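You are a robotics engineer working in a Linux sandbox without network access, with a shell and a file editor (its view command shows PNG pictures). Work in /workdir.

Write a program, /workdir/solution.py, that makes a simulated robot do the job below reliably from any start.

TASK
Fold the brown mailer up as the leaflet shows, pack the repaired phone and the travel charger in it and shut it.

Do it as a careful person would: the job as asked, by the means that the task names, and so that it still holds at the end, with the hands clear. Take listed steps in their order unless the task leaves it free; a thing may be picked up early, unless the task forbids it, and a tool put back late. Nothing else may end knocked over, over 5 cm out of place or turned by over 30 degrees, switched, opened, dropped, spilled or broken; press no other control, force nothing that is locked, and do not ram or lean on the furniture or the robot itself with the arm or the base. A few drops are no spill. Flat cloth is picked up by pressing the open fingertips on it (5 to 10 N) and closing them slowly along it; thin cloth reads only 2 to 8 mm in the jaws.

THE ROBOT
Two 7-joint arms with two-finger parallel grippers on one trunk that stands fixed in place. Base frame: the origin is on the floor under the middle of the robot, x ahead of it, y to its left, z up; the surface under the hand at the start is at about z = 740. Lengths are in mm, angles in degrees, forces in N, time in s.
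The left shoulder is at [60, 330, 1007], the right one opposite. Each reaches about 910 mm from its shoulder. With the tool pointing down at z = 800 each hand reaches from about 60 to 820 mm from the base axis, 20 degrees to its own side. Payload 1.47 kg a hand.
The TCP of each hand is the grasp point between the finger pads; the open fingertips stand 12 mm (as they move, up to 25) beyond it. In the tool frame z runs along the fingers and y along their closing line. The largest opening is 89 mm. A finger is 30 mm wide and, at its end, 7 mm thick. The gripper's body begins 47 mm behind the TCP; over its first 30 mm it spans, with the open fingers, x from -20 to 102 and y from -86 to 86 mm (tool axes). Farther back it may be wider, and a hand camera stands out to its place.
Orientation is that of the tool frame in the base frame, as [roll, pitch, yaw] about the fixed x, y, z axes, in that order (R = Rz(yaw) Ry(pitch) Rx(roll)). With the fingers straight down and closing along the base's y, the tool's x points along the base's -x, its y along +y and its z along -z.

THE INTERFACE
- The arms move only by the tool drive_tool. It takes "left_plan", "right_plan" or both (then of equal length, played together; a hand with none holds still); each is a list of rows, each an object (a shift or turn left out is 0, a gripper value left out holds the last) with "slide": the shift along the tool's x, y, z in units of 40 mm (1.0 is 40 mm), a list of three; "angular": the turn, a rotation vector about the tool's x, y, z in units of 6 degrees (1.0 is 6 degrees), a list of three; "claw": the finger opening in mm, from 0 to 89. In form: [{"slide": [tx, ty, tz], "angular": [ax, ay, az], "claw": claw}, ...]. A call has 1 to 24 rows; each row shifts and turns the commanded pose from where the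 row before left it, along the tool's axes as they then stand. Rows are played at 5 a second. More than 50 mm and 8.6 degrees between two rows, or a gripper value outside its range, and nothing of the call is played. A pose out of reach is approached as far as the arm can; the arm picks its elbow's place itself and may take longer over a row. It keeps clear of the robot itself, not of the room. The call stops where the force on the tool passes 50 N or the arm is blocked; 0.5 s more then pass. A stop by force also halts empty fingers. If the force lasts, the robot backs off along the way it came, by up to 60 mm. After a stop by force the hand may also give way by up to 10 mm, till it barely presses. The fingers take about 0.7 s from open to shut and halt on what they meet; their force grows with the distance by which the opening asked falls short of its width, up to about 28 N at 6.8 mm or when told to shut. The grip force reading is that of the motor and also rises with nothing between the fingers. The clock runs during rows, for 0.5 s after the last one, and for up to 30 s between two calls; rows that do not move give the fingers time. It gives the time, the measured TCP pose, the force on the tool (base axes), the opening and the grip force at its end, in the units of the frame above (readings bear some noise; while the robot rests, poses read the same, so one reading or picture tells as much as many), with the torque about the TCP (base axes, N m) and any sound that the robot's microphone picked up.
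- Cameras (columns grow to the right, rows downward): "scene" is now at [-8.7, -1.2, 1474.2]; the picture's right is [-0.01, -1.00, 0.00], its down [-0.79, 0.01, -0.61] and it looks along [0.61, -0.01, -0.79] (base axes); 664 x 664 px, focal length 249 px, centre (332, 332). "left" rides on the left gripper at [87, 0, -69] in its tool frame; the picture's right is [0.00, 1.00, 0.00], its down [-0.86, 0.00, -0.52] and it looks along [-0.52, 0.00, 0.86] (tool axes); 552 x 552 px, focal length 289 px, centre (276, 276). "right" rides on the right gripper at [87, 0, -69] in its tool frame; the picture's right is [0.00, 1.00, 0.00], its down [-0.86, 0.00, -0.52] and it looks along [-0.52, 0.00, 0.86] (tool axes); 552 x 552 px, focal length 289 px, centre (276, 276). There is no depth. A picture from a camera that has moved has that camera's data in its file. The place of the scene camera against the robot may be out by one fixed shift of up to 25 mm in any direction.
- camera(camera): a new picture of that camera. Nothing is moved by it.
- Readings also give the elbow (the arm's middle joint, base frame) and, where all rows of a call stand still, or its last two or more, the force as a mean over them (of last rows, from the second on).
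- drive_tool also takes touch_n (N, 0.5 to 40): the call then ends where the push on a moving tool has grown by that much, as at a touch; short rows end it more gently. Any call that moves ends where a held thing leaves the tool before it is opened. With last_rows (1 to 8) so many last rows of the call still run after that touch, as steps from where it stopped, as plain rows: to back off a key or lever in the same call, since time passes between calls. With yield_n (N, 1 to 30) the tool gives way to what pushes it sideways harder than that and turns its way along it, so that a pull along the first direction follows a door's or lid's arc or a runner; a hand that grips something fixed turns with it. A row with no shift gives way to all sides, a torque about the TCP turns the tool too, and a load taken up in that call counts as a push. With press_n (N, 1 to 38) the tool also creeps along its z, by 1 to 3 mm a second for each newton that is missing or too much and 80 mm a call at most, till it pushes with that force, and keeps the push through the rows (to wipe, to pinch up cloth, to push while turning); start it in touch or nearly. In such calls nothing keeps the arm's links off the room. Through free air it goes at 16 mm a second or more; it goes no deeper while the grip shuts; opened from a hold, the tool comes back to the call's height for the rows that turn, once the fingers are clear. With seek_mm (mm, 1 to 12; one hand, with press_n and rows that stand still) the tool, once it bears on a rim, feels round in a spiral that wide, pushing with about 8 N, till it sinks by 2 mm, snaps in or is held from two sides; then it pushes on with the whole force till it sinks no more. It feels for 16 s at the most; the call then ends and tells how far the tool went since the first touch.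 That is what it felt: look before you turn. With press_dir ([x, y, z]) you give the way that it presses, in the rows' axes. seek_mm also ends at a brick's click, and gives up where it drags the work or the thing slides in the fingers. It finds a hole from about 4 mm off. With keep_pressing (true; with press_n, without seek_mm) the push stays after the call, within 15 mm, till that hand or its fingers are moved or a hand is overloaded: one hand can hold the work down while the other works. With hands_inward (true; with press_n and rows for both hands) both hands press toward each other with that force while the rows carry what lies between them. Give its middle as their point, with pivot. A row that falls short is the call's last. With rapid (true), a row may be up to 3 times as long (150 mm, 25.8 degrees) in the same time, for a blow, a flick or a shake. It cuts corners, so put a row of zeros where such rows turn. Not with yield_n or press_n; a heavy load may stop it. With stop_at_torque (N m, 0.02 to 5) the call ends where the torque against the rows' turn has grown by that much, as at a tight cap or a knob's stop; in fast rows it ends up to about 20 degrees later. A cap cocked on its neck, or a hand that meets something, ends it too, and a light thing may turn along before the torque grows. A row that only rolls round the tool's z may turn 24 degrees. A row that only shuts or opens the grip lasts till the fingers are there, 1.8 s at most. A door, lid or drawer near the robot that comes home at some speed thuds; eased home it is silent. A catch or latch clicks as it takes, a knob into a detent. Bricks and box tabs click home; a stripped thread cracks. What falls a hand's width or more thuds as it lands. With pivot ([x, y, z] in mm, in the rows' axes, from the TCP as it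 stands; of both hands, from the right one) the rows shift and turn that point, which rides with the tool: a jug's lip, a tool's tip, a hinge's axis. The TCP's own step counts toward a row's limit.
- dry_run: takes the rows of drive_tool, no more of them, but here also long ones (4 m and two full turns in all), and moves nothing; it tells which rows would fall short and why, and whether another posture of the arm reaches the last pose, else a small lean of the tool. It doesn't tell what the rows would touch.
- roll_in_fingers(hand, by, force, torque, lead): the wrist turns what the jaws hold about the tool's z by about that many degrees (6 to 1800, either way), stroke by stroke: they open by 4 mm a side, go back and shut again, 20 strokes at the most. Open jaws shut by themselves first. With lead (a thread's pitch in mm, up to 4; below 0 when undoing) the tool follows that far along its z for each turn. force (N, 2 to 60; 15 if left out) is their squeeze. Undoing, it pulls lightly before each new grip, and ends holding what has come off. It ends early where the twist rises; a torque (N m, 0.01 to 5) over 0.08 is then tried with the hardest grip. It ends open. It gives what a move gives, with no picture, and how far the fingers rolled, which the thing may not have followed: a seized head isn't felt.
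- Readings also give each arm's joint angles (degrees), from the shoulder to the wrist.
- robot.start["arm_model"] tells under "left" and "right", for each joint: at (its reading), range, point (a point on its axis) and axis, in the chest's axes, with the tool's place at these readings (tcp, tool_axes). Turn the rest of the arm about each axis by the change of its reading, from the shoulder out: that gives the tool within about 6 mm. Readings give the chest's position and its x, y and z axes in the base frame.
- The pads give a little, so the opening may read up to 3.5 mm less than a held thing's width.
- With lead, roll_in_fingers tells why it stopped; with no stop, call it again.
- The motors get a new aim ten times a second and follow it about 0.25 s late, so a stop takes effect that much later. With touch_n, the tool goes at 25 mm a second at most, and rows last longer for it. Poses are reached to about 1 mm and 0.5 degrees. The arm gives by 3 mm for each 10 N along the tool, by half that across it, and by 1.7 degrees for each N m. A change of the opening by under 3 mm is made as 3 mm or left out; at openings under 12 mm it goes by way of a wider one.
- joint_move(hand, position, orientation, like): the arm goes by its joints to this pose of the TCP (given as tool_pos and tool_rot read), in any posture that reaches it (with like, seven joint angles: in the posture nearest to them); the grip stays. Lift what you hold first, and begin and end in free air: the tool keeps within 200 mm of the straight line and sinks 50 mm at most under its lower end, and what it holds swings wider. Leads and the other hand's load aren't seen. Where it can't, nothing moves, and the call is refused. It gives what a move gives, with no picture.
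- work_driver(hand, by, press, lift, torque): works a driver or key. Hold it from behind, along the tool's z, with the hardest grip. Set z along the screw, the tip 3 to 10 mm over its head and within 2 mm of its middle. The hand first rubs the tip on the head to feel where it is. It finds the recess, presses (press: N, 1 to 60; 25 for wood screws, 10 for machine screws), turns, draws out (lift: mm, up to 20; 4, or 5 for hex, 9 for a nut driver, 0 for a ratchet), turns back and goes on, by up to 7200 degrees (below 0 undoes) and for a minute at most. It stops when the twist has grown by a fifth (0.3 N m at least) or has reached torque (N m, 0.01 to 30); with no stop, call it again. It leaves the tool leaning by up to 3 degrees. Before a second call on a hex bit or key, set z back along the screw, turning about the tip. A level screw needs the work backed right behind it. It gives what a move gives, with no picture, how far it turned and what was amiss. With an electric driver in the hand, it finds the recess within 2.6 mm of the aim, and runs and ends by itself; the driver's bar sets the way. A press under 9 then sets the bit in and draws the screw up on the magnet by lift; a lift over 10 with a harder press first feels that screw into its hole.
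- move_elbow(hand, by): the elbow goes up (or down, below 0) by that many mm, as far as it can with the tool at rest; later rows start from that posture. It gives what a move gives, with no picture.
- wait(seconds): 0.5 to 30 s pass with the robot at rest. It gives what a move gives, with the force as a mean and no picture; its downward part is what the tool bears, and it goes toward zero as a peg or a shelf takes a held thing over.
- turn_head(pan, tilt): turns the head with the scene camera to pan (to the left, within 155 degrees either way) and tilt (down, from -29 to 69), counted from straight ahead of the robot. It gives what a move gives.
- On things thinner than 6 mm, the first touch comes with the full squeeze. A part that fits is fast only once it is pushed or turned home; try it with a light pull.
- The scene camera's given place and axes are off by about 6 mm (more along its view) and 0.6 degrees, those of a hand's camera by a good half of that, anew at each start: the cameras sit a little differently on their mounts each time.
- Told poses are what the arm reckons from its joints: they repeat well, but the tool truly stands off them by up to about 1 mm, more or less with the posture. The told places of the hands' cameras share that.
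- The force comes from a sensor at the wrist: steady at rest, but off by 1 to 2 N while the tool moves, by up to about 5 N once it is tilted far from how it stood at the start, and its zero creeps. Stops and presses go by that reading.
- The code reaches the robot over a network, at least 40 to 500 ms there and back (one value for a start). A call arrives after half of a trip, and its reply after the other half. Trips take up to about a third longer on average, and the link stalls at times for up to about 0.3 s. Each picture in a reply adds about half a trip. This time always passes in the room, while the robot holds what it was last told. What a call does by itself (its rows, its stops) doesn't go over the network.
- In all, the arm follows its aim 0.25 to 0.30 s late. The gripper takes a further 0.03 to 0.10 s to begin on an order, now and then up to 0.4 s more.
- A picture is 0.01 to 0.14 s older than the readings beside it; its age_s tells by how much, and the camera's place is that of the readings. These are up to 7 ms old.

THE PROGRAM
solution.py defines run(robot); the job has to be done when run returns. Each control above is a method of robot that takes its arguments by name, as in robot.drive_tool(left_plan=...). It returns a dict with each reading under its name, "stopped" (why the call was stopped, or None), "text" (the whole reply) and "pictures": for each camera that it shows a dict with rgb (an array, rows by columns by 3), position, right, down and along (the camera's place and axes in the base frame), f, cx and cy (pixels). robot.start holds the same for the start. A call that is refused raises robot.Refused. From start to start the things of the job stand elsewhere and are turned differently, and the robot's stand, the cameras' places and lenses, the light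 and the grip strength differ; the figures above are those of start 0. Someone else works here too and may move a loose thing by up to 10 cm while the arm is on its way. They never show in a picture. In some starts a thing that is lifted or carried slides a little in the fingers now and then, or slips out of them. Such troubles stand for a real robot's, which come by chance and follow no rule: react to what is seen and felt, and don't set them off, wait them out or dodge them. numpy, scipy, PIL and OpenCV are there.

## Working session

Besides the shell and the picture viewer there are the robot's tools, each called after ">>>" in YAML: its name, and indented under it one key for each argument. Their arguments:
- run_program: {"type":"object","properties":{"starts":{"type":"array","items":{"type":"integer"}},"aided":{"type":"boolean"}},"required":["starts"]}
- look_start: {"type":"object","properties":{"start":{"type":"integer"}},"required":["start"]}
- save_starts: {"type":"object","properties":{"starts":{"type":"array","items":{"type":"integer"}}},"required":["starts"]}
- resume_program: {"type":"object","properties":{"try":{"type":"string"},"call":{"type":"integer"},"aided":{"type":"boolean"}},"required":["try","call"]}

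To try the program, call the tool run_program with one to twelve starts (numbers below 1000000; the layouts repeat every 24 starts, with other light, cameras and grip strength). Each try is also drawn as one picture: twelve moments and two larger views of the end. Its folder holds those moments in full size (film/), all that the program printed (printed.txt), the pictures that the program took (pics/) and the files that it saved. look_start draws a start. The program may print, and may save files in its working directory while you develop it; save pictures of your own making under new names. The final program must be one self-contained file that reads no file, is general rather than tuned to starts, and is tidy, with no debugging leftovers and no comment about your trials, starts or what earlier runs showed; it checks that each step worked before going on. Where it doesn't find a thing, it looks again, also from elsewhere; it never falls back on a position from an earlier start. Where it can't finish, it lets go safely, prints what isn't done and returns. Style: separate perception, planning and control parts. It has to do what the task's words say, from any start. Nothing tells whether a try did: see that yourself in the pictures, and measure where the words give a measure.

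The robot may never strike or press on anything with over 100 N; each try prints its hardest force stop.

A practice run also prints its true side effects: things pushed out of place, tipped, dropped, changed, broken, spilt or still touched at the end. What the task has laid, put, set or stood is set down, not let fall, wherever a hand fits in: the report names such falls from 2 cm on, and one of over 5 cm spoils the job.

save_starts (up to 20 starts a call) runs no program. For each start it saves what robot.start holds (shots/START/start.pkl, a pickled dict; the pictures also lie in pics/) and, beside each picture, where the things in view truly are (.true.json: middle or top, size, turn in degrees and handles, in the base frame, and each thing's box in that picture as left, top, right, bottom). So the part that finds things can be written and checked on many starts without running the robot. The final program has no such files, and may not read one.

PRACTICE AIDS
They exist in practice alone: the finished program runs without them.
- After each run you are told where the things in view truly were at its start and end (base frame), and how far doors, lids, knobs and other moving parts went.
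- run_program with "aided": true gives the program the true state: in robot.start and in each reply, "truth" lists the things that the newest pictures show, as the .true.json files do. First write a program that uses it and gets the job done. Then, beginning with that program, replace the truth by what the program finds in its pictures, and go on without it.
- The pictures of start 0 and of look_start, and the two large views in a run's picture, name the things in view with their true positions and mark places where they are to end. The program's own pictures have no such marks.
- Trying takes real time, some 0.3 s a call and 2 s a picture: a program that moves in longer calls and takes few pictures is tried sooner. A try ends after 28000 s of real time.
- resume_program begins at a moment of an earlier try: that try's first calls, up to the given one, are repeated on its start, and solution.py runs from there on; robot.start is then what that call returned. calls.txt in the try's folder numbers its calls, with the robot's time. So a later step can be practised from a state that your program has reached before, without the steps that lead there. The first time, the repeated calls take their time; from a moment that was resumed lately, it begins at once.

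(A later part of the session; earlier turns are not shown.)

>>> run_program:
  starts: [480,481,482,483,486,487,489,490,493,494,502,503]
  aided: false

```text
start 480: the program ran to its end; ended at 1499 s after 728 calls; force stops 0; side effects: none; picture: runs/082_start480/film.png
truly, at the start (base frame, mm): brown mailer middle [533.0, 178.0, 741.0], turned 130.0 degrees; repaired phone middle [510.0, -195.0, 748.0], turned 122.0 degrees; brown mailer inside top [530.0, 175.0, 743.0], turned 130.0 degrees; travel charger middle [642.0, -246.0, 750.0], turned -57.0 degrees; brown mailer back wall middle [466.0, 121.0, 741.0], turned to -0.0 degrees (shut 90.0, open 0.0); brown mailer right back ear middle [390.0, 214.0, 741.0], turned to 0.0 degrees (shut 90.0, open 0.0); brown mailer lid middle [401.0, 66.0, 741.0], turned to -0.0 degrees (shut 90.0, open 0.0); brown mailer right lid wing middle [330.0, 150.0, 741.0], turned to 0.0 degrees (shut 90.0, open 0.0); brown mailer right outer wall middle [450.0, 276.0, 741.0], turned to -0.0 degrees (shut 90.0, open 0.0); brown mailer right wall top middle [428.0, 302.0, 741.0], turned to 0.0 degrees (shut 90.0, open 0.0); brown mailer left back ear middle [545.0, 31.0, 741.0], turned to 0.0 degrees (shut 90.0, open 0.0); brown mailer right inner wall middle [406.0, 327.0, 741.0], turned to 0.0 degrees (shut 90.0, open 0.0); brown mailer left lid wing middle [472.0, -18.0, 741.0], turned to 0.0 degrees (shut 90.0, open 0.0); brown mailer tuck flap middle [339.0, 14.0, 741.0], turned to -0.0 degrees (shut 90.0, open 0.0); brown mailer front wall middle [599.0, 234.0, 741.0], turned to 0.0 degrees (shut 90.0, open 0.0); brown mailer right front ear middle [521.0, 325.0, 741.0], turned to -0.0 degrees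 (shut 90.0, open 0.0)
truly, at the end (base frame, mm): brown mailer right wall top middle [427.0, -94.0, 803.0], turned to 80.7 degrees (shut 90.0, open 0.0); brown mailer right outer wall middle [427.0, -97.0, 772.0], turned to 89.6 degrees (shut 90.0, open 0.0); brown mailer right inner wall middle [427.0, -90.0, 774.0], turned to 98.6 degrees (shut 90.0, open 0.0); brown mailer left wall top middle [424.0, 96.0, 803.0], turned to 81.8 degrees (shut 90.0, open 0.0); brown mailer left outer wall middle [424.0, 100.0, 772.0], turned to 89.6 degrees (shut 90.0, open 0.0); brown mailer left inner wall middle [424.0, 93.0, 773.0], turned to 97.5 degrees (shut 90.0, open 0.0); brown mailer lid middle [426.0, 1.0, 800.0], turned to 91.1 degrees (shut 90.0, open 0.0); brown mailer front wall middle [368.0, 0.0, 772.0], turned to 89.2 degrees (shut 90.0, open 0.0); brown mailer back wall middle [481.0, 2.0, 772.0], turned to 91.2 degrees (shut 90.0, open 0.0); key sheet middle [533.0, 650.0, 756.0], turned -93.0 degrees
truly, parts that move: brown mailer back wall turns from 90 (shut) to 0 (open) degrees: -0 at the start, -0 to 102.9 on the way, 91.2 at the end; brown mailer right back ear turns from 90 (shut) to 0 (open) degrees: 0 at the start, -1.1 to 144.1 on the way, 89.5 at the end; brown mailer lid turns from 90 (shut) to 0 (open) degrees: -0 at the start, -73.8 to 91.2 on the way, 91.1 at the end; brown mailer right lid wing turns from 90 (shut) to 0 (open) degrees: 0 at the start, 0 to 150.2 on the way, 89 at the end; brown mailer right outer wall turns from 90 (shut) to 0 (open) degrees: -0 at the start, -0 to 90.4 on the way, 89.6 at the end; brown mailer right wall top turns from 90 (shut) to 0 (open) degrees: 0 at the start, -0.1 to 91 on the way, 80.7 at the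 end; brown mailer left back ear turns from 90 (shut) to 0 (open) degrees: 0 at the start, -3.9 to 141.5 on the way, 89.5 at the end; brown mailer right inner wall turns from 90 (shut) to 0 (open) degrees: 0 at the start, 0 to 110.4 on the way, 98.6 at the end
The mailer is packed and shut.

start 481: the program ran to its end; ended at 1704 s after 758 calls; force stops 0; side effects: none; picture: runs/082_start481/film.png
truly, at the start (base frame, mm): brown mailer middle [632.0, 253.0, 741.0], turned 73.0 degrees; repaired phone middle [464.0, -83.0, 748.0], turned -96.0 degrees; brown mailer inside top [628.0, 254.0, 743.0], turned 73.0 degrees; travel charger middle [638.0, -163.0, 750.0], turned 82.0 degrees; brown mailer lid middle [466.0, 302.0, 741.0], turned to -0.0 degrees (shut 90.0, open 0.0); brown mailer left lid wing middle [435.0, 198.0, 741.0], turned to 0.0 degrees (shut 90.0, open 0.0); brown mailer back wall middle [548.0, 278.0, 741.0], turned to -0.0 degrees (shut 90.0, open 0.0); brown mailer tuck flap middle [388.0, 326.0, 741.0], turned to -0.0 degrees (shut 90.0, open 0.0); brown mailer left back ear middle [515.0, 163.0, 741.0], turned to 0.0 degrees (shut 90.0, open 0.0); brown mailer right lid wing middle [497.0, 408.0, 741.0], turned to 0.0 degrees (shut 90.0, open 0.0); brown mailer right back ear middle [584.0, 393.0, 741.0], turned to 0.0 degrees (shut 90.0, open 0.0); brown mailer left outer wall middle [595.0, 130.0, 741.0], turned to -0.0 degrees (shut 90.0, open 0.0); brown mailer left wall top middle [585.0, 97.0, 741.0], turned to 0.0 degrees (shut 90.0, open 0.0); brown mailer left inner wall middle [576.0, 65.0, 741.0], turned to 0.0 degrees (shut 90.0, open 0.0); brown mailer right outer wall middle [668.0, 377.0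, 741.0], turned to -0.0 degrees (shut 90.0, open 0.0); brown mailer front wall middle [715.0, 229.0, 741.0], turned to 0.0 degrees (shut 90.0, open 0.0)
truly, at the end (base frame, mm): brown mailer right wall top middle [442.0, -103.0, 803.0], turned to 81.1 degrees (shut 90.0, open 0.0); brown mailer right outer wall middle [442.0, -106.0, 772.0], turned to 89.6 degrees (shut 90.0, open 0.0); brown mailer right inner wall middle [442.0, -99.0, 774.0], turned to 98.2 degrees (shut 90.0, open 0.0); brown mailer left wall top middle [444.0, 88.0, 803.0], turned to 80.4 degrees (shut 90.0, open 0.0); brown mailer left outer wall middle [444.0, 91.0, 772.0], turned to 89.6 degrees (shut 90.0, open 0.0); brown mailer left inner wall middle [444.0, 84.0, 774.0], turned to 98.8 degrees (shut 90.0, open 0.0); brown mailer lid middle [443.0, -8.0, 800.0], turned to 91.0 degrees (shut 90.0, open 0.0); brown mailer front wall middle [386.0, -7.0, 772.0], turned to 89.2 degrees (shut 90.0, open 0.0); key sheet middle [533.0, 600.0, 756.0], turned -93.0 degrees; parts board middle [635.0, 640.0, 746.0], turned -90.0 degrees; display module middle [533.0, 692.0, 755.0], turned -87.0 degrees; white battery middle [731.0, 614.0, 756.0], turned -87.0 degrees
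truly, parts that move: brown mailer lid turns from 90 (shut) to 0 (open) degrees: -0 at the start, -72.6 to 91.2 on the way, 91 at the end; brown mailer left lid wing turns from 90 (shut) to 0 (open) degrees: 0 at the start, -0.3 to 147.6 on the way, 89 at the end; brown mailer back wall turns from 90 (shut) to 0 (open) degrees: -0 at the start, -0 to 101.9 on the way, 91.2 at the end; brown mailer tuck flap turns from 90 (shut) to 0 (open) degrees: -0 at the start, -0 to 143.1 on the way, 88.6 at the end; brown mailer left back ear turns from 90 (shut) to 0 (open) degrees: 0 at the start, -4.8 to 142.4 on the way, 89.5 at the end; brown mailer right lid wing turns from 90 (shut) to 0 (open) degrees: 0 at the start, 0 to 148.8 on the way, 89 at the end; brown mailer right back ear turns from 90 (shut) to 0 (open) degrees: 0 at the start, -1 to 145.5 on the way, 89.5 at the end; brown mailer left outer wall turns from 90 (shut) to 0 (open) degrees: -0 at the start, -0 to 90 on the way, 89.6 at the end
The mailer is packed and shut.

start 482: the program ran to its end; ended at 1510 s after 735 calls; force stops 0; side effects: none; picture: runs/082_start482/film.png
truly, at the start (base frame, mm): brown mailer middle [570.0, 177.0, 741.0], turned 158.0 degrees; repaired phone middle [485.0, -219.0, 748.0], turned -79.0 degrees; brown mailer inside top [568.0, 173.0, 743.0], turned 158.0 degrees; travel charger middle [681.0, -76.0, 750.0], turned -15.0 degrees; brown mailer right wall top middle [418.0, 237.0, 741.0], turned to 0.0 degrees (shut 90.0, open 0.0); brown mailer right inner wall middle [387.0, 249.0, 741.0], turned to 0.0 degrees (shut 90.0, open 0.0); brown mailer right outer wall middle [450.0, 224.0, 741.0], turned to -0.0 degrees (shut 90.0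, open 0.0); brown mailer tuck flap middle [476.0, -59.0, 741.0], turned to -0.0 degrees (shut 90.0, open 0.0); brown mailer right back ear middle [427.0, 141.0, 741.0], turned to 0.0 degrees (shut 90.0, open 0.0); brown mailer right front ear middle [490.0, 301.0, 741.0], turned to -0.0 degrees (shut 90.0, open 0.0); brown mailer lid middle [506.0, 17.0, 741.0], turned to -0.0 degrees (shut 90.0, open 0.0); brown mailer right lid wing middle [404.0, 56.0, 741.0], turned to 0.0 degrees (shut 90.0, open 0.0); brown mailer back wall middle [538.0, 96.0, 741.0], turned to -0.0 degrees (shut 90.0, open 0.0); brown mailer front wall middle [602.0, 258.0, 741.0], turned to 0.0 degrees (shut 90.0, open 0.0); brown mailer left lid wing middle [608.0, -24.0, 741.0], turned to 0.0 degrees (shut 90.0, open 0.0); brown mailer left back ear middle [650.0, 53.0, 741.0], turned to 0.0 degrees (shut 90.0, open 0.0)
truly, at the end (base frame, mm): brown mailer right wall top middle [439.0, -100.0, 803.0], turned to 81.1 degrees (shut 90.0, open 0.0); brown mailer right outer wall middle [439.0, -103.0, 772.0], turned to 89.6 degrees (shut 90.0, open 0.0); brown mailer right inner wall middle [440.0, -96.0, 774.0], turned to 98.2 degrees (shut 90.0, open 0.0); brown mailer left wall top middle [450.0, 90.0, 803.0], turned to 80.6 degrees (shut 90.0, open 0.0); brown mailer left outer wall middle [451.0, 94.0, 772.0], turned to 89.6 degrees (shut 90.0, open 0.0); brown mailer left inner wall middle [450.0, 87.0, 774.0], turned to 98.7 degrees (shut 90.0, open 0.0); brown mailer lid middle [445.0, -5.0, 800.0], turned to 91.1 degrees (shut 90.0, open 0.0); brown mailer front wall middle [388.0, -1.0, 772.0], turned to 89.2 degrees (shut 90.0, open 0.0); key sheet middle [533.0, 600.0, 756.0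], turned -93.0 degrees; parts board middle [635.0, 640.0, 746.0], turned -90.0 degrees; display module middle [533.0, 692.0, 755.0], turned -87.0 degrees; white battery middle [731.0, 614.0, 756.0], turned -87.0 degrees
truly, parts that move: brown mailer right wall top turns from 90 (shut) to 0 (open) degrees: 0 at the start, -0.1 to 91.7 on the way, 81.1 at the end; brown mailer right inner wall turns from 90 (shut) to 0 (open) degrees: 0 at the start, 0 to 109.9 on the way, 98.2 at the end; brown mailer right outer wall turns from 90 (shut) to 0 (open) degrees: -0 at the start, -0 to 90.4 on the way, 89.6 at the end; brown mailer tuck flap turns from 90 (shut) to 0 (open) degrees: -0 at the start, -0 to 142 on the way, 88.4 at the end; brown mailer right back ear turns from 90 (shut) to 0 (open) degrees: 0 at the start, -1 to 144.3 on the way, 89.5 at the end; brown mailer right front ear turns from 90 (shut) to 0 (open) degrees: -0 at the start, -12.4 to 144.6 on the way, 89.5 at the end; brown mailer lid turns from 90 (shut) to 0 (open) degrees: -0 at the start, -71.2 to 91.2 on the way, 91.1 at the end; brown mailer right lid wing turns from 90 (shut) to 0 (open) degrees: 0 at the start, 0 to 146.6 on the way, 89 at the end
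The mailer is packed and shut.

start 483: the program ran to its end; ended at 1593 s after 758 calls; force stops 0; side effects: none; picture: runs/082_start483/film.png
truly, at the start (base frame, mm): brown mailer middle [529.0, 218.0, 741.0], turned 60.0 degrees; repaired phone middle [509.0, -77.0, 748.0], turned -32.0 degrees; brown mailer inside top [526.0, 220.0, 743.0], turned 60.0 degrees; travel charger middle [723.0, 188.0, 750.0], turned 41.0 degrees; brown mailer left inner wall middle [432.0, 48.0, 741.0], turned to 0.0 degrees (shut 90.0, open 0.0); brown mailer right lid wing middle [434.0, 399.0, 741.0], turned to 0.0 degrees (shut 90.0, open 0.0); brown mailer right back ear middle [515.0, 364.0, 741.0], turned to 0.0 degrees (shut 90.0, open 0.0); brown mailer left wall top middle [448.0, 77.0, 741.0], turned to 0.0 degrees (shut 90.0, open 0.0); brown mailer left front ear middle [544.0, 71.0, 741.0], turned to -0.0 degrees (shut 90.0, open 0.0); brown mailer left outer wall middle [465.0, 106.0, 741.0], turned to -0.0 degrees (shut 90.0, open 0.0); brown mailer right wall top middle [611.0, 359.0, 741.0], turned to 0.0 degrees (shut 90.0, open 0.0); brown mailer right outer wall middle [594.0, 330.0, 741.0], turned to -0.0 degrees (shut 90.0, open 0.0); brown mailer right inner wall middle [627.0, 388.0, 741.0], turned to 0.0 degrees (shut 90.0, open 0.0); brown mailer lid middle [380.0, 304.0, 741.0], turned to -0.0 degrees (shut 90.0, open 0.0); brown mailer back wall middle [454.0, 261.0, 741.0], turned to -0.0 degrees (shut 90.0, open 0.0); brown mailer tuck flap middle [309.0, 345.0, 741.0], turned to -0.0 degrees (shut 90.0, open 0.0)
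truly, at the end (base frame, mm): brown mailer right wall top middle [440.0, -93.0, 803.0], turned to 81.3 degrees (shut 90.0, open 0.0); brown mailer right outer wall middle [440.0, -96.0, 772.0], turned to 89.6 degrees (shut 90.0, open 0.0); brown mailer right inner wall middle [440.0, -89.0, 774.0], turned to 98.0 degrees (shut 90.0, open 0.0); brown mailer left wall top middle [441.0, 98.0, 803.0], turned to 80.4 degrees (shut 90.0, open 0.0); brown mailer left outer wall middle [441.0, 101.0, 772.0], turned to 89.6 degrees (shut 90.0, open 0.0); brown mailer left inner wall middle [441.0, 94.0, 774.0], turned to 98.8 degrees (shut 90.0, open 0.0); brown mailer lid middle [441.0, 3.0, 800.0], turned to 91.2 degrees (shut 90.0, open 0.0); brown mailer front wall middle [384.0, 3.0, 772.0], turned to 89.3 degrees (shut 90.0, open 0.0); key sheet middle [533.0, 700.0, 756.0], turned -93.0 degrees; shield can middle [601.0, 712.0, 754.0], turned -86.0 degrees
truly, parts that move: brown mailer left inner wall turns from 90 (shut) to 0 (open) degrees: 0 at the start, 0 to 108.9 on the way, 98.8 at the end; brown mailer right lid wing turns from 90 (shut) to 0 (open) degrees: 0 at the start, 0 to 148.3 on the way, 89 at the end; brown mailer right back ear turns from 90 (shut) to 0 (open) degrees: 0 at the start, -1 to 145.2 on the way, 89.5 at the end; brown mailer left wall top turns from 90 (shut) to 0 (open) degrees: 0 at the start, -0.2 to 98.1 on the way, 80.4 at the end; brown mailer left front ear turns from 90 (shut) to 0 (open) degrees: -0 at the start, -14 to 146 on the way, 89.5 at the end; brown mailer left outer wall turns from 90 (shut) to 0 (open) degrees: -0 at the start, -0 to 89.9 on the way, 89.6 at the end; brown mailer right wall top turns from 90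 (shut) to 0 (open) degrees: 0 at the start, -0.1 to 94.3 on the way, 81.3 at the end; brown mailer right outer wall turns from 90 (shut) to 0 (open) degrees: -0 at the start, -0 to 90.4 on the way, 89.6 at the end
The mailer is packed and shut.

start 486: the program ran to its end; ended at 1892 s after 793 calls; force stops 0; side effects: none; picture: runs/082_start486/film.png
truly, at the start (base frame, mm): brown mailer middle [436.0, 89.0, 741.0], turned 153.0 degrees; repaired phone middle [682.0, -110.0, 748.0], turned -14.0 degrees; brown mailer inside top [434.0, 85.0, 743.0], turned 153.0 degrees; travel charger middle [586.0, -128.0, 750.0], turned 127.0 degrees; brown mailer right front ear middle [369.0, 220.0, 741.0], turned to -0.0 degrees (shut 90.0, open 0.0); brown mailer left lid wing middle [454.0, -115.0, 741.0], turned to 0.0 degrees (shut 90.0, open 0.0); brown mailer front wall middle [476.0, 166.0, 741.0], turned to 0.0 degrees (shut 90.0, open 0.0); brown mailer right outer wall middle [322.0, 148.0, 741.0], turned to -0.0 degrees (shut 90.0, open 0.0); brown mailer right wall top middle [292.0, 163.0, 741.0], turned to -0.0 degrees (shut 90.0, open 0.0); brown mailer left back ear middle [504.0, -42.0, 741.0], turned to 0.0 degrees (shut 90.0, open 0.0); brown mailer right inner wall middle [262.0, 178.0, 741.0], turned to -0.0 degrees (shut 90.0, open 0.0); brown mailer tuck flap middle [320.0, -137.0, 741.0], turned to -0.0 degrees (shut 90.0, open 0.0); brown mailer lid middle [357.0, -65.0, 741.0], turned to -0.0 degrees (shut 90.0, open 0.0); brown mailer right back ear middle [290.0, 67.0, 741.0], turned to 0.0 degrees (shut 90.0, open 0.0); brown mailer left front ear middle [582.0, 110.0, 741.0], turned to -0.0 degrees (shut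 90.0, open 0.0); brown mailer back wall middle [396.0, 11.0, 741.0], turned to -0.0 degrees (shut 90.0, open 0.0)
truly, at the end (base frame, mm): brown mailer right wall top middle [435.0, -98.0, 803.0], turned to 80.9 degrees (shut 90.0, open 0.0); brown mailer right outer wall middle [435.0, -101.0, 772.0], turned to 89.6 degrees (shut 90.0, open 0.0); brown mailer right inner wall middle [435.0, -94.0, 774.0], turned to 98.3 degrees (shut 90.0, open 0.0); brown mailer left wall top middle [436.0, 92.0, 803.0], turned to 80.6 degrees (shut 90.0, open 0.0); brown mailer left outer wall middle [436.0, 96.0, 772.0], turned to 89.6 degrees (shut 90.0, open 0.0); brown mailer left inner wall middle [436.0, 89.0, 774.0], turned to 98.6 degrees (shut 90.0, open 0.0); brown mailer lid middle [436.0, -3.0, 800.0], turned to 91.0 degrees (shut 90.0, open 0.0); brown mailer front wall middle [379.0, -3.0, 772.0], turned to 89.2 degrees (shut 90.0, open 0.0); key sheet middle [583.0, 650.0, 756.0], turned -93.0 degrees
truly, parts that move: brown mailer right front ear turns from 90 (shut) to 0 (open) degrees: -0 at the start, -10.5 to 146.4 on the way, 89.5 at the end; brown mailer left lid wing turns from 90 (shut) to 0 (open) degrees: 0 at the start, 0 to 146.1 on the way, 89 at the end; brown mailer front wall turns from 90 (shut) to 0 (open) degrees: 0 at the start, 0 to 139.9 on the way, 89.2 at the end; brown mailer right outer wall turns from 90 (shut) to 0 (open) degrees: -0 at the start, -0 to 90.4 on the way, 89.6 at the end; brown mailer right wall top turns from 90 (shut) to 0 (open) degrees: -0 at the start, -0.1 to 90.6 on the way, 80.9 at the end; brown mailer left back ear turns from 90 (shut) to 0 (open) degrees: 0 at the start, -4.9 to 139.9 on the way, 89.5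 at the end; brown mailer right inner wall turns from 90 (shut) to 0 (open) degrees: -0 at the start, -0 to 108.8 on the way, 98.3 at the end; brown mailer tuck flap turns from 90 (shut) to 0 (open) degrees: -0 at the start, -0 to 142.9 on the way, 88.6 at the end
Trouble while trying to pack the phone and the charger: the load slipped from the fingers.
Trouble while trying to pack the phone and the charger: the fingers missed the phone.
The mailer is packed and shut.

start 487: the program ran to its end; ended at 1507 s after 763 calls; force stops 0; side effects: none; picture: runs/082_start487/film.png
truly, at the start (base frame, mm): brown mailer middle [639.0, 150.0, 741.0], turned 92.0 degrees; repaired phone middle [558.0, -204.0, 748.0], turned -59.0 degrees; brown mailer inside top [635.0, 150.0, 743.0], turned 92.0 degrees; travel charger middle [534.0, -80.0, 750.0], turned 42.0 degrees; brown mailer tuck flap middle [385.0, 144.0, 741.0], turned to -0.0 degrees (shut 90.0, open 0.0); brown mailer right lid wing middle [463.0, 255.0, 741.0], turned to 0.0 degrees (shut 90.0, open 0.0); brown mailer lid middle [466.0, 146.0, 741.0], turned to -0.0 degrees (shut 90.0, open 0.0); brown mailer left lid wing middle [469.0, 36.0, 741.0], turned to 0.0 degrees (shut 90.0, open 0.0); brown mailer left back ear middle [556.0, 28.0, 741.0], turned to 0.0 degrees (shut 90.0, open 0.0); brown mailer back wall middle [552.0, 148.0, 741.0], turned to -0.0 degrees (shut 90.0, open 0.0); brown mailer right back ear middle [550.0, 268.0, 741.0], turned to 0.0 degrees (shut 90.0, open 0.0); brown mailer left inner wall middle [644.0, -46.0, 741.0], turned to 0.0 degrees (shut 90.0, open 0.0); brown mailer left wall top middle [643.0, -12.0, 741.0], turned to 0.0 degrees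 (shut 90.0, open 0.0); brown mailer left outer wall middle [642.0, 21.0, 741.0], turned to -0.0 degrees (shut 90.0, open 0.0); brown mailer right outer wall middle [635.0, 279.0, 741.0], turned to -0.0 degrees (shut 90.0, open 0.0); brown mailer right wall top middle [634.0, 313.0, 741.0], turned to 0.0 degrees (shut 90.0, open 0.0)
truly, at the end (base frame, mm): brown mailer right wall top middle [436.0, -95.0, 802.0], turned to 94.1 degrees (shut 90.0, open 0.0); brown mailer right outer wall middle [437.0, -98.0, 772.0], turned to 89.6 degrees (shut 90.0, open 0.0); brown mailer right inner wall middle [436.0, -92.0, 772.0], turned to 86.1 degrees (shut 90.0, open 0.0); brown mailer right lid wing middle [437.0, -88.0, 778.0], turned to 88.0 degrees (shut 90.0, open 0.0); brown mailer left wall top middle [426.0, 95.0, 803.0], turned to 80.7 degrees (shut 90.0, open 0.0); brown mailer left outer wall middle [425.0, 98.0, 772.0], turned to 89.6 degrees (shut 90.0, open 0.0); brown mailer left inner wall middle [426.0, 91.0, 774.0], turned to 98.6 degrees (shut 90.0, open 0.0); key sheet middle [533.0, 550.0, 756.0], turned -93.0 degrees; brown mailer lid middle [431.0, 0.0, 800.0], turned to 91.2 degrees (shut 90.0, open 0.0); brown mailer front wall middle [374.0, -3.0, 772.0], turned to 89.3 degrees (shut 90.0, open 0.0); display module middle [533.0, 642.0, 755.0], turned -87.0 degrees; parts board middle [635.0, 590.0, 746.0], turned -90.0 degrees; white battery middle [731.0, 564.0, 756.0], turned -87.0 degrees; leaflet middle [859.0, -273.0, 873.0], turned -91.0 degrees
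truly, parts that move: brown mailer tuck flap turns from 90 (shut) to 0 (open) degrees: -0 at the start, -0 to 142 on the way, 88.4 at the end; brown mailer right lid wing turns from 90 (shut) to 0 (open) degrees: 0 at the start, 0 to 146.5 on the way, 88 at the end; brown mailer lid turns from 90 (shut) to 0 (open) degrees: -0 at the start, -73.3 to 91.3 on the way, 91.2 at the end; brown mailer left lid wing turns from 90 (shut) to 0 (open) degrees: 0 at the start, 0 to 153.5 on the way, 91.3 at the end; brown mailer left back ear turns from 90 (shut) to 0 (open) degrees: 0 at the start, -3.9 to 143.8 on the way, 89.5 at the end; brown mailer back wall turns from 90 (shut) to 0 (open) degrees: -0 at the start, -0 to 102.6 on the way, 91.2 at the end; brown mailer right back ear turns from 90 (shut) to 0 (open) degrees: 0 at the start, -1.1 to 143.1 on the way, 89.5 at the end; brown mailer left inner wall turns from 90 (shut) to 0 (open) degrees: 0 at the start, 0 to 108.3 on the way, 98.6 at the end
The mailer is packed and shut.

start 489: the program ran to its end; ended at 1509 s after 699 calls; force stops 0; side effects: none; picture: runs/082_start489/film.png
truly, at the start (base frame, mm): brown mailer middle [566.0, 38.0, 741.0], turned -69.0 degrees; repaired phone middle [728.0, -282.0, 748.0], turned 112.0 degrees; brown mailer inside top [569.0, 40.0, 743.0], turned -69.0 degrees; travel charger middle [763.0, -177.0, 750.0], turned -32.0 degrees; brown mailer left front ear middle [443.0, 120.0, 741.0], turned to -0.0 degrees (shut 90.0, open 0.0); brown mailer left wall top middle [508.0, 191.0, 741.0], turned to 0.0 degrees (shut 90.0, open 0.0); brown mailer left outer wall middle [520.0, 159.0, 741.0], turned to -0.0 degrees (shut 90.0, open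 0.0); brown mailer left inner wall middle [496.0, 222.0, 741.0], turned to 0.0 degrees (shut 90.0, open 0.0); brown mailer front wall middle [485.0, 8.0, 741.0], turned to 0.0 degrees (shut 90.0, open 0.0); brown mailer left back ear middle [603.0, 181.0, 741.0], turned to 0.0 degrees (shut 90.0, open 0.0); brown mailer back wall middle [647.0, 69.0, 741.0], turned to -0.0 degrees (shut 90.0, open 0.0); brown mailer left lid wing middle [688.0, 202.0, 741.0], turned to 0.0 degrees (shut 90.0, open 0.0); brown mailer right front ear middle [528.0, -104.0, 741.0], turned to -0.0 degrees (shut 90.0, open 0.0); brown mailer right outer wall middle [611.0, -82.0, 741.0], turned to -0.0 degrees (shut 90.0, open 0.0); brown mailer lid middle [727.0, 100.0, 741.0], turned to -0.0 degrees (shut 90.0, open 0.0); brown mailer right back ear middle [688.0, -43.0, 741.0], turned to 0.0 degrees (shut 90.0, open 0.0)
truly, at the end (base frame, mm): brown mailer right wall top middle [435.0, -99.0, 803.0], turned to 80.6 degrees (shut 90.0, open 0.0); brown mailer right outer wall middle [435.0, -102.0, 772.0], turned to 89.6 degrees (shut 90.0, open 0.0); brown mailer right inner wall middle [435.0, -95.0, 774.0], turned to 98.6 degrees (shut 90.0, open 0.0); brown mailer left wall top middle [441.0, 91.0, 803.0], turned to 80.7 degrees (shut 90.0, open 0.0); brown mailer left outer wall middle [441.0, 95.0, 772.0], turned to 89.6 degrees (shut 90.0, open 0.0); brown mailer left inner wall middle [441.0, 88.0, 774.0], turned to 98.6 degrees (shut 90.0, open 0.0); key sheet middle [533.0, 550.0, 756.0], turned -93.0 degrees; brown mailer lid middle [438.0, -4.0, 800.0], turned to 91.0 degrees (shut 90.0, open 0.0); brown mailer front wall middle [381.0, -2.0, 772.0], turned to 89.2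 degrees (shut 90.0, open 0.0); display module middle [533.0, 642.0, 755.0], turned -87.0 degrees; parts board middle [635.0, 590.0, 746.0], turned -90.0 degrees; white battery middle [731.0, 564.0, 756.0], turned -87.0 degrees
truly, parts that move: brown mailer left front ear turns from 90 (shut) to 0 (open) degrees: -0 at the start, -10.6 to 146.8 on the way, 89.5 at the end; brown mailer left wall top turns from 90 (shut) to 0 (open) degrees: 0 at the start, -0.2 to 99.5 on the way, 80.7 at the end; brown mailer left outer wall turns from 90 (shut) to 0 (open) degrees: -0 at the start, -0 to 90.4 on the way, 89.6 at the end; brown mailer left inner wall turns from 90 (shut) to 0 (open) degrees: 0 at the start, 0 to 105.6 on the way, 98.6 at the end; brown mailer front wall turns from 90 (shut) to 0 (open) degrees: 0 at the start, 0 to 140 on the way, 89.2 at the end; brown mailer left back ear turns from 90 (shut) to 0 (open) degrees: 0 at the start, -4 to 144.4 on the way, 89.5 at the end; brown mailer back wall turns from 90 (shut) to 0 (open) degrees: -0 at the start, -0 to 102.8 on the way, 91.2 at the end; brown mailer left lid wing turns from 90 (shut) to 0 (open) degrees: 0 at the start, -0.4 to 150.3 on the way, 89 at the end
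Trouble while trying to pack the phone and the charger: the fingers missed the charger.
The mailer is packed and shut.

start 490: the program ran to its end; ended at 1833 s after 819 calls; force stops 0; side effects: none; picture: runs/082_start490/film.png
truly, at the start (base frame, mm): brown mailer middle [638.0, 250.0, 741.0], turned 89.0 degrees; repaired phone middle [514.0, -142.0, 748.0], turned -24.0 degrees; brown mailer inside top [634.0, 250.0, 743.0], turned 89.0 degrees; travel charger middle [747.0, -53.0, 750.0], turned -27.0 degrees; brown mailer tuck flap middle [384.0, 256.0, 741.0], turned to -0.0 degrees (shut 90.0, open 0.0); brown mailer lid middle [466.0, 254.0, 741.0], turned to -0.0 degrees (shut 90.0, open 0.0); brown mailer right lid wing middle [467.0, 363.0, 741.0], turned to 0.0 degrees (shut 90.0, open 0.0); brown mailer left lid wing middle [463.0, 145.0, 741.0], turned to 0.0 degrees (shut 90.0, open 0.0); brown mailer back wall middle [551.0, 252.0, 741.0], turned to -0.0 degrees (shut 90.0, open 0.0); brown mailer right back ear middle [555.0, 372.0, 741.0], turned to 0.0 degrees (shut 90.0, open 0.0); brown mailer left inner wall middle [634.0, 54.0, 741.0], turned to 0.0 degrees (shut 90.0, open 0.0); brown mailer left back ear middle [550.0, 132.0, 741.0], turned to 0.0 degrees (shut 90.0, open 0.0); brown mailer left wall top middle [635.0, 87.0, 741.0], turned to 0.0 degrees (shut 90.0, open 0.0); brown mailer left outer wall middle [635.0, 121.0, 741.0], turned to -0.0 degrees (shut 90.0, open 0.0); brown mailer right outer wall middle [641.0, 379.0, 741.0], turned to -0.0 degrees (shut 90.0, open 0.0)
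truly, at the end (base frame, mm): brown mailer right wall top middle [433.0, -104.0, 802.0], turned to 94.2 degrees (shut 90.0, open 0.0); brown mailer right outer wall middle [433.0, -108.0, 772.0], turned to 89.6 degrees (shut 90.0, open 0.0); brown mailer right lid wing middle [433.0, -97.0, 779.0], turned to 88.0 degrees (shut 90.0, open 0.0); brown mailer right inner wall middle [433.0, -101.0, 772.0], turned to 86.1 degrees (shut 90.0, open 0.0); brown mailer left wall top middle [423.0, 86.0, 803.0], turned to 80.2 degrees (shut 90.0, open 0.0); brown mailer left outer wall middle [423.0, 89.0, 772.0], turned to 89.6 degrees (shut 90.0, open 0.0); brown mailer left inner wall middle [423.0, 82.0, 774.0], turned to 99.0 degrees (shut 90.0, open 0.0); brown mailer lid middle [428.0, -9.0, 801.0], turned to 90.6 degrees (shut 90.0, open 0.0); brown mailer tuck flap middle [374.0, -12.0, 772.0], turned to 89.0 degrees (shut 90.0, open 0.0); brown mailer front wall middle [371.0, -12.0, 772.0], turned to 89.4 degrees (shut 90.0, open 0.0); key sheet middle [533.0, 650.0, 756.0], turned -93.0 degrees; shield can middle [601.0, 662.0, 754.0], turned -86.0 degrees; parts board middle [635.0, 690.0, 746.0], turned -90.0 degrees
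truly, parts that move: brown mailer tuck flap turns from 90 (shut) to 0 (open) degrees: -0 at the start, -0 to 142.7 on the way, 89 at the end; brown mailer lid turns from 90 (shut) to 0 (open) degrees: -0 at the start, -72.5 to 91.5 on the way, 90.6 at the end; brown mailer right lid wing turns from 90 (shut) to 0 (open) degrees: 0 at the start, -0.4 to 145.7 on the way, 88 at the end; brown mailer left lid wing turns from 90 (shut) to 0 (open) degrees: 0 at the start, -2.2 to 148 on the way, 89 at the end; brown mailer back wall turns from 90 (shut) to 0 (open) degrees: -0 at the start, -0 to 102.5 on the way, 91 at the end; brown mailer right back ear turns from 90 (shut) to 0 (open) degrees: 0 at the start, -1 to 140.8 on the way, 89.5 at the end; brown mailer left inner wall turns from 90 (shut) to 0 (open) degrees: 0 at the start, 0 to 109.6 on the way, 99 at the end; brown mailer left back ear turns from 90 (shut) to 0 (open) degrees: 0 at the start, -4.6 to 143.7 on the way, 89.5 at the end
Trouble while trying to bring the mailer to the hands: the charger has been moved.
Trouble while trying to bring the mailer to the hands: the load slipped from the fingers.
The mailer is packed and shut.

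start 493: the program ran to its end; ended at 143 s after 87 calls; force stops 0; side effects: none; picture: runs/082_start493/film.png
truly, at the start (base frame, mm): brown mailer middle [628.0, 87.0, 741.0], turned 118.0 degrees; repaired phone middle [601.0, -320.0, 748.0], turned -55.0 degrees; brown mailer inside top [625.0, 85.0, 743.0], turned 118.0 degrees; travel charger middle [741.0, -281.0, 750.0], turned 93.0 degrees; brown mailer right lid wing middle [424.0, 104.0, 741.0], turned to 0.0 degrees (shut 90.0, open 0.0); brown mailer right back ear middle [497.0, 154.0, 741.0], turned to 0.0 degrees (shut 90.0, open 0.0); brown mailer lid middle [475.0, 7.0, 741.0], turned to -0.0 degrees (shut 90.0, open 0.0); brown mailer tuck flap middle [403.0, -31.0, 741.0], turned to -0.0 degrees (shut 90.0, open 0.0); brown mailer back wall middle [551.0, 47.0, 741.0], turned to -0.0 degrees (shut 90.0, open 0.0); brown mailer right outer wall middle [568.0, 201.0, 741.0], turned to -0.0 degrees (shut 90.0, open 0.0); brown mailer right wall top middle [553.0, 231.0, 741.0], turned to 0.0 degrees (shut 90.0, open 0.0); brown mailer right inner wall middle [537.0, 261.0, 741.0], turned to 0.0 degrees (shut 90.0, open 0.0); brown mailer left lid wing middle [525.0, -90.0, 741.0], turned to 0.0 degrees (shut 90.0, open 0.0); brown mailer left back ear middle [608.0, -59.0, 741.0], turned to 0.0 degrees (shut 90.0, open 0.0); brown mailer right front ear middle [649.0, 233.0, 741.0], turned to -0.0 degrees (shut 90.0, open 0.0)
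truly, at the end (base frame, mm): brown mailer middle [513.0, 129.0, 742.0], turned 121.0 degrees; repaired phone middle [601.0, -320.0, 748.0], turned -55.0 degrees; brown mailer inside top [510.0, 127.0, 743.0], turned 121.0 degrees; travel charger middle [741.0, -281.0, 750.0], turned 93.0 degrees; brown mailer right inner wall middle [412.0, 298.0, 742.0], turned to 0.0 degrees (shut 90.0, open 0.0); brown mailer right wall top middle [429.0, 269.0, 742.0], turned to 0.0 degrees (shut 90.0, open 0.0); brown mailer right outer wall middle [447.0, 240.0, 742.0], turned to 0.0 degrees (shut 90.0, open 0.0); brown mailer right front ear middle [525.0, 276.0, 742.0], turned to 0.0 degrees (shut 90.0, open 0.0); brown mailer right back ear middle [378.0, 188.0, 742.0], turned to 0.0 degrees (shut 90.0, open 0.0); key sheet middle [583.0, 500.0, 756.0], turned -93.0 degrees; brown mailer right lid wing middle [308.0, 134.0, 742.0], turned to 0.0 degrees (shut 90.0, open 0.0); shield can middle [651.0, 512.0, 754.0], turned -86.0 degrees; brown mailer front wall middle [587.0, 174.0, 742.0], turned to 0.0 degrees (shut 90.0, open 0.0); brown mailer back wall middle [438.0, 84.0, 742.0], turned to 0.0 degrees (shut 90.0, open 0.0); brown mailer left lid wing middle [421.0, -54.0, 742.0], turned to 0.0 degrees (shut 90.0, open 0.0); brown mailer lid middle [365.0, 41.0, 742.0], turned to -0.0 degrees (shut 90.0, open 0.0)
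truly, parts that move: brown mailer right lid wing turns from 90 (shut) to 0 (open) degrees: 0 at the start, 0 to 0 on the way, 0 at the end; brown mailer right back ear turns from 90 (shut) to 0 (open) degrees: 0 at the start, 0 to 0 on the way, 0 at the end; brown mailer lid turns from 90 (shut) to 0 (open) degrees: -0 at the start, -0 to -0 on the way, -0 at the end; brown mailer tuck flap turns from 90 (shut) to 0 (open) degrees: -0 at the start, -0 to -0 on the way, -0 at the end; brown mailer back wall turns from 90 (shut) to 0 (open) degrees: -0 at the start, -0 to -0 on the way, 0 at the end; brown mailer right outer wall turns from 90 (shut) to 0 (open) degrees: -0 at the start, -0 to -0 on the way, 0 at the end; brown mailer right wall top turns from 90 (shut) to 0 (open) degrees: 0 at the start, 0 to 0 on the way, 0 at the end; brown mailer right inner wall turns from 90 (shut) to 0 (open) degrees: 0 at the start, 0 to 0 on the way, 0 at the end
 does not get into a posture for its next move.
Trouble while trying to bring the mailer to the hands: the right arm does not get into a posture for its next move.
Trouble while trying to bring the mailer to the hands: the right arm does not get into a posture for its next move.
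Trouble while trying to bring the mailer to the hands: the right arm does not get into a posture for its next move.
Trouble while trying to bring the mailer to the hands: the right arm does not get into a posture for its next move.
Trouble while trying to bring the mailer to the hands: the right arm does not get into a posture for its next move.
Trouble while trying to bring the mailer to the hands: the right arm does not get into a posture for its next move.
Trouble while trying to bring the mailer to the hands: the right arm does not get into a posture for its next move.
Trouble while trying to bring the mailer to the hands: the right arm does not get into a posture for its next move.
Trouble while trying to bring the mailer to the hands: the right arm does not get into a posture for its next move.
Trouble while trying to bring the mailer to the hands: the right arm does not get into a posture for its next move.
Trouble while trying to bring the mailer to the hands: the right arm does not get into a posture for its next move.
Trouble while trying to bring the mailer to the hands: the right arm does not get into a posture for its next move.
Trouble while trying to bring the mailer to the hands: the right arm does not get into a posture for its next move.
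Trouble while trying to bring the mailer to the hands: the right arm does not get into a posture for its next move.
Trouble while trying to bring the mailer to the hands: the right arm does not get into a posture for its next move.
Trouble while trying to bring the mailer to the hands: the right arm does not get into a posture for its next move.
Trouble while trying to bring the mailer to the hands: the right arm does not get into a posture for its next move.
Trouble while trying to bring the mailer to the hands: the right arm does not get into a posture for its next move.
Not done: bring the mailer to the hands; loosen the back wall; raise the back wall; loosen the front wall; raise the front wall; fold the right ears in; fold the left ears in; set the front wall upright; roll the right wall in; roll the left wall in; fold the left wing in; fold the right wing in; fold the tuck flap; pack the phone and the charger; shut the lid.

start 494: the program ran to its end; ended at 1388 s after 697 calls; force stops 0; side effects: none; picture: runs/082_start494/film.png
truly, at the start (base frame, mm): brown mailer middle [600.0, 158.0, 741.0], turned -2.0 degrees; repaired phone middle [523.0, -145.0, 748.0], turned 114.0 degrees; brown mailer inside top [600.0, 162.0, 743.0], turned -2.0 degrees; travel charger middle [669.0, -191.0, 750.0], turned -179.0 degrees; brown mailer back wall middle [604.0, 245.0, 741.0], turned to -0.0 degrees (shut 90.0, open 0.0); brown mailer lid middle [607.0, 330.0, 741.0], turned to -0.0 degrees (shut 90.0, open 0.0); brown mailer right back ear middle [723.0, 239.0, 741.0], turned to 0.0 degrees (shut 90.0, open 0.0); brown mailer left back ear middle [484.0, 248.0, 741.0], turned to 0.0 degrees (shut 90.0, open 0.0); brown mailer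 right lid wing middle [716.0, 327.0, 741.0], turned to 0.0 degrees (shut 90.0, open 0.0); brown mailer left lid wing middle [498.0, 335.0, 741.0], turned to 0.0 degrees (shut 90.0, open 0.0); brown mailer right outer wall middle [729.0, 153.0, 741.0], turned to -0.0 degrees (shut 90.0, open 0.0); brown mailer tuck flap middle [610.0, 412.0, 741.0], turned to -0.0 degrees (shut 90.0, open 0.0); brown mailer left outer wall middle [471.0, 163.0, 741.0], turned to -0.0 degrees (shut 90.0, open 0.0); brown mailer front wall middle [597.0, 71.0, 741.0], turned to 0.0 degrees (shut 90.0, open 0.0); brown mailer right wall top middle [763.0, 151.0, 741.0], turned to 0.0 degrees (shut 90.0, open 0.0); brown mailer left wall top middle [437.0, 164.0, 741.0], turned to 0.0 degrees (shut 90.0, open 0.0)
truly, at the end (base frame, mm): brown mailer right wall top middle [440.0, -101.0, 803.0], turned to 80.4 degrees (shut 90.0, open 0.0); brown mailer right outer wall middle [439.0, -105.0, 772.0], turned to 89.6 degrees (shut 90.0, open 0.0); brown mailer right inner wall middle [440.0, -97.0, 774.0], turned to 98.8 degrees (shut 90.0, open 0.0); brown mailer left wall top middle [443.0, 89.0, 803.0], turned to 80.5 degrees (shut 90.0, open 0.0); brown mailer left outer wall middle [443.0, 92.0, 772.0], turned to 89.6 degrees (shut 90.0, open 0.0); brown mailer left inner wall middle [443.0, 85.0, 774.0], turned to 98.7 degrees (shut 90.0, open 0.0); brown mailer lid middle [441.0, -6.0, 800.0], turned to 91.1 degrees (shut 90.0, open 0.0); brown mailer front wall middle [384.0, -5.0, 772.0], turned to 89.2 degrees (shut 90.0, open 0.0); key sheet middle [583.0, 650.0, 756.0], turned -93.0 degrees
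truly, parts that move: brown mailer back wall turns from 90 (shut) to 0 (open) degrees: -0 at the start, -0 to 102.8 on the way, 91.2 at the end; brown mailer lid turns from 90 (shut) to 0 (open) degrees: -0 at the start, -72.4 to 91.2 on the way, 91.1 at the end; brown mailer right back ear turns from 90 (shut) to 0 (open) degrees: 0 at the start, -1.1 to 141.8 on the way, 89.5 at the end; brown mailer left back ear turns from 90 (shut) to 0 (open) degrees: 0 at the start, -4 to 144.9 on the way, 89.5 at the end; brown mailer right lid wing turns from 90 (shut) to 0 (open) degrees: 0 at the start, 0 to 148.4 on the way, 89 at the end; brown mailer left lid wing turns from 90 (shut) to 0 (open) degrees: 0 at the start, -0.2 to 153.5 on the way, 90.5 at the end; brown mailer right outer wall turns from 90 (shut) to 0 (open) degrees: -0 at the start, -0 to 90.4 on the way, 89.6 at the end; brown mailer tuck flap turns from 90 (shut) to 0 (open) degrees: -0 at the start, -0 to 142.2 on the way, 88.5 at the end
Trouble while trying to bring the mailer to the hands: the fingers came down on the phone.
The mailer is packed and shut.

start 502: the program ran to its end; ended at 1584 s after 758 calls; force stops 0; side effects: none; picture: runs/082_start502/film.png
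truly, at the start (base frame, mm): brown mailer middle [519.0, -28.0, 741.0], turned 53.0 degrees; repaired phone middle [657.0, -266.0, 748.0], turned -173.0 degrees; brown mailer inside top [516.0, -26.0, 743.0], turned 53.0 degrees; travel charger middle [747.0, -335.0, 750.0], turned -50.0 degrees; brown mailer back wall middle [449.0, 24.0, 741.0], turned to -0.0 degrees (shut 90.0, open 0.0); brown mailer lid middle [381.0, 75.0, 741.0], turned to -0.0 degrees (shut 90.0, open 0.0); brown mailer right back ear middle [522.0, 119.0, 741.0], turned to 0.0 degrees (shut 90.0, open 0.0); brown mailer right lid wing middle [446.0, 163.0, 741.0], turned to 0.0 degrees (shut 90.0, open 0.0); brown mailer right outer wall middle [596.0, 75.0, 741.0], turned to -0.0 degrees (shut 90.0, open 0.0); brown mailer left back ear middle [378.0, -73.0, 741.0], turned to 0.0 degrees (shut 90.0, open 0.0); brown mailer left lid wing middle [315.0, -12.0, 741.0], turned to 0.0 degrees (shut 90.0, open 0.0); brown mailer tuck flap middle [315.0, 124.0, 741.0], turned to -0.0 degrees (shut 90.0, open 0.0); brown mailer right wall top middle [617.0, 102.0, 741.0], turned to 0.0 degrees (shut 90.0, open 0.0); brown mailer front wall middle [588.0, -80.0, 741.0], turned to 0.0 degrees (shut 90.0, open 0.0); brown mailer left outer wall middle [442.0, -132.0, 741.0], turned to -0.0 degrees (shut 90.0, open 0.0); brown mailer right inner wall middle [636.0, 129.0, 741.0], turned to 0.0 degrees (shut 90.0, open 0.0)
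truly, at the end (base frame, mm): brown mailer right wall top middle [443.0, -94.0, 803.0], turned to 81.7 degrees (shut 90.0, open 0.0); brown mailer right outer wall middle [443.0, -98.0, 772.0], turned to 89.6 degrees (shut 90.0, open 0.0); brown mailer right inner wall middle [443.0, -91.0, 773.0], turned to 97.6 degrees (shut 90.0, open 0.0); brown mailer left wall top middle [444.0, 96.0, 803.0], turned to 80.9 degrees (shut 90.0, open 0.0); brown mailer left outer wall middle [444.0, 99.0, 772.0], turned to 89.6 degrees (shut 90.0, open 0.0); brown mailer left inner wall middle [444.0, 92.0, 774.0], turned to 98.4 degrees (shut 90.0, open 0.0); brown mailer lid middle [444.0, 1.0, 800.0], turned to 91.1 degrees (shut 90.0, open 0.0); key sheet middle [583.0, 550.0, 756.0], turned -93.0 degrees; brown mailer front wall middle [387.0, 1.0, 772.0], turned to 89.2 degrees (shut 90.0, open 0.0); display module middle [583.0, 642.0, 755.0], turned -87.0 degrees; parts board middle [685.0, 590.0, 746.0], turned -90.0 degrees; white battery middle [781.0, 564.0, 756.0], turned -87.0 degrees
truly, parts that move: brown mailer back wall turns from 90 (shut) to 0 (open) degrees: -0 at the start, -0 to 102.5 on the way, 91.2 at the end; brown mailer lid turns from 90 (shut) to 0 (open) degrees: -0 at the start, -72.4 to 91.2 on the way, 91.1 at the end; brown mailer right back ear turns from 90 (shut) to 0 (open) degrees: 0 at the start, -1 to 145.3 on the way, 89.5 at the end; brown mailer right lid wing turns from 90 (shut) to 0 (open) degrees: 0 at the start, 0 to 149 on the way, 89 at the end; brown mailer right outer wall turns from 90 (shut) to 0 (open) degrees: -0 at the start, -0 to 90.4 on the way, 89.6 at the end; brown mailer left back ear turns from 90 (shut)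 to 0 (open) degrees: 0 at the start, -4.8 to 142.5 on the way, 89.5 at the end; brown mailer left lid wing turns from 90 (shut) to 0 (open) degrees: 0 at the start, 0 to 147.4 on the way, 89 at the end; brown mailer tuck flap turns from 90 (shut) to 0 (open) degrees: -0 at the start, -0 to 142.6 on the way, 88.5 at the end
The mailer is packed and shut.

start 503: the program ran to its end; ended at 1654 s after 786 calls; force stops 0; side effects: none; picture: runs/082_start503/film.png
truly, at the start (base frame, mm): brown mailer middle [528.0, 207.0, 741.0], turned 126.0 degrees; repaired phone middle [535.0, -122.0, 748.0], turned -58.0 degrees; brown mailer inside top [525.0, 205.0, 743.0], turned 126.0 degrees; travel charger middle [734.0, -118.0, 750.0], turned 59.0 degrees; brown mailer right back ear middle [388.0, 254.0, 741.0], turned to 0.0 degrees (shut 90.0, open 0.0); brown mailer back wall middle [457.0, 156.0, 741.0], turned to -0.0 degrees (shut 90.0, open 0.0); brown mailer right lid wing middle [323.0, 194.0, 741.0], turned to 0.0 degrees (shut 90.0, open 0.0); brown mailer lid middle [388.0, 106.0, 741.0], turned to -0.0 degrees (shut 90.0, open 0.0); brown mailer right outer wall middle [452.0, 312.0, 741.0], turned to -0.0 degrees (shut 90.0, open 0.0); brown mailer right wall top middle [432.0, 339.0, 741.0], turned to 0.0 degrees (shut 90.0, open 0.0); brown mailer right inner wall middle [413.0, 366.0, 741.0], turned to 0.0 degrees (shut 90.0, open 0.0); brown mailer tuck flap middle [322.0, 58.0, 741.0], turned to -0.0 degrees (shut 90.0, open 0.0); brown mailer left back ear middle [529.0, 60.0, 741.0], turned to 0.0 degrees (shut 90.0, open 0.0); brown mailer right front ear middle [527.0, 355.0, 741.0], turned to -0.0 degrees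 (shut 90.0, open 0.0); brown mailer left lid wing middle [452.0, 17.0, 741.0], turned to 0.0 degrees (shut 90.0, open 0.0); brown mailer front wall middle [598.0, 258.0, 741.0], turned to 0.0 degrees (shut 90.0, open 0.0)
truly, at the end (base frame, mm): brown mailer right wall top middle [434.0, -96.0, 802.0], turned to 94.3 degrees (shut 90.0, open 0.0); brown mailer right outer wall middle [434.0, -100.0, 772.0], turned to 89.6 degrees (shut 90.0, open 0.0); brown mailer right inner wall middle [434.0, -93.0, 772.0], turned to 86.0 degrees (shut 90.0, open 0.0); brown mailer left wall top middle [432.0, 94.0, 803.0], turned to 80.4 degrees (shut 90.0, open 0.0); brown mailer left outer wall middle [432.0, 97.0, 772.0], turned to 89.6 degrees (shut 90.0, open 0.0); brown mailer left inner wall middle [432.0, 90.0, 774.0], turned to 98.8 degrees (shut 90.0, open 0.0); brown mailer lid middle [433.0, -1.0, 800.0], turned to 91.0 degrees (shut 90.0, open 0.0); brown mailer front wall middle [376.0, -2.0, 772.0], turned to 89.2 degrees (shut 90.0, open 0.0); key sheet middle [533.0, 600.0, 756.0], turned -93.0 degrees; parts board middle [635.0, 640.0, 746.0], turned -90.0 degrees; display module middle [533.0, 692.0, 755.0], turned -87.0 degrees; white battery middle [731.0, 614.0, 756.0], turned -87.0 degrees
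truly, parts that move: brown mailer right back ear turns from 90 (shut) to 0 (open) degrees: 0 at the start, -1 to 142.8 on the way, 89.5 at the end; brown mailer back wall turns from 90 (shut) to 0 (open) degrees: -0 at the start, -0 to 102.5 on the way, 91.2 at the end; brown mailer right lid wing turns from 90 (shut) to 0 (open) degrees: 0 at the start, 0 to 146.5 on the way, 88 at the end; brown mailer lid turns from 90 (shut) to 0 (open) degrees: -0 at the start, -73.3 to 91.2 on the way, 91 at the end; brown mailer right outer wall turns from 90 (shut) to 0 (open) degrees: -0 at the start, -0 to 90.4 on the way, 89.6 at the end; brown mailer right wall top turns from 90 (shut) to 0 (open) degrees: 0 at the start, -0.1 to 94.4 on the way, 94.3 at the end; brown mailer right inner wall turns from 90 (shut) to 0 (open) degrees: 0 at the start, 0 to 109 on the way, 86 at the end; brown mailer tuck flap turns from 90 (shut) to 0 (open) degrees: -0 at the start, -0.8 to 143 on the way, 88.6 at the end
Trouble while trying to bring the mailer to the hands: the load slipped from the fingers.
The mailer is packed and shut.
```

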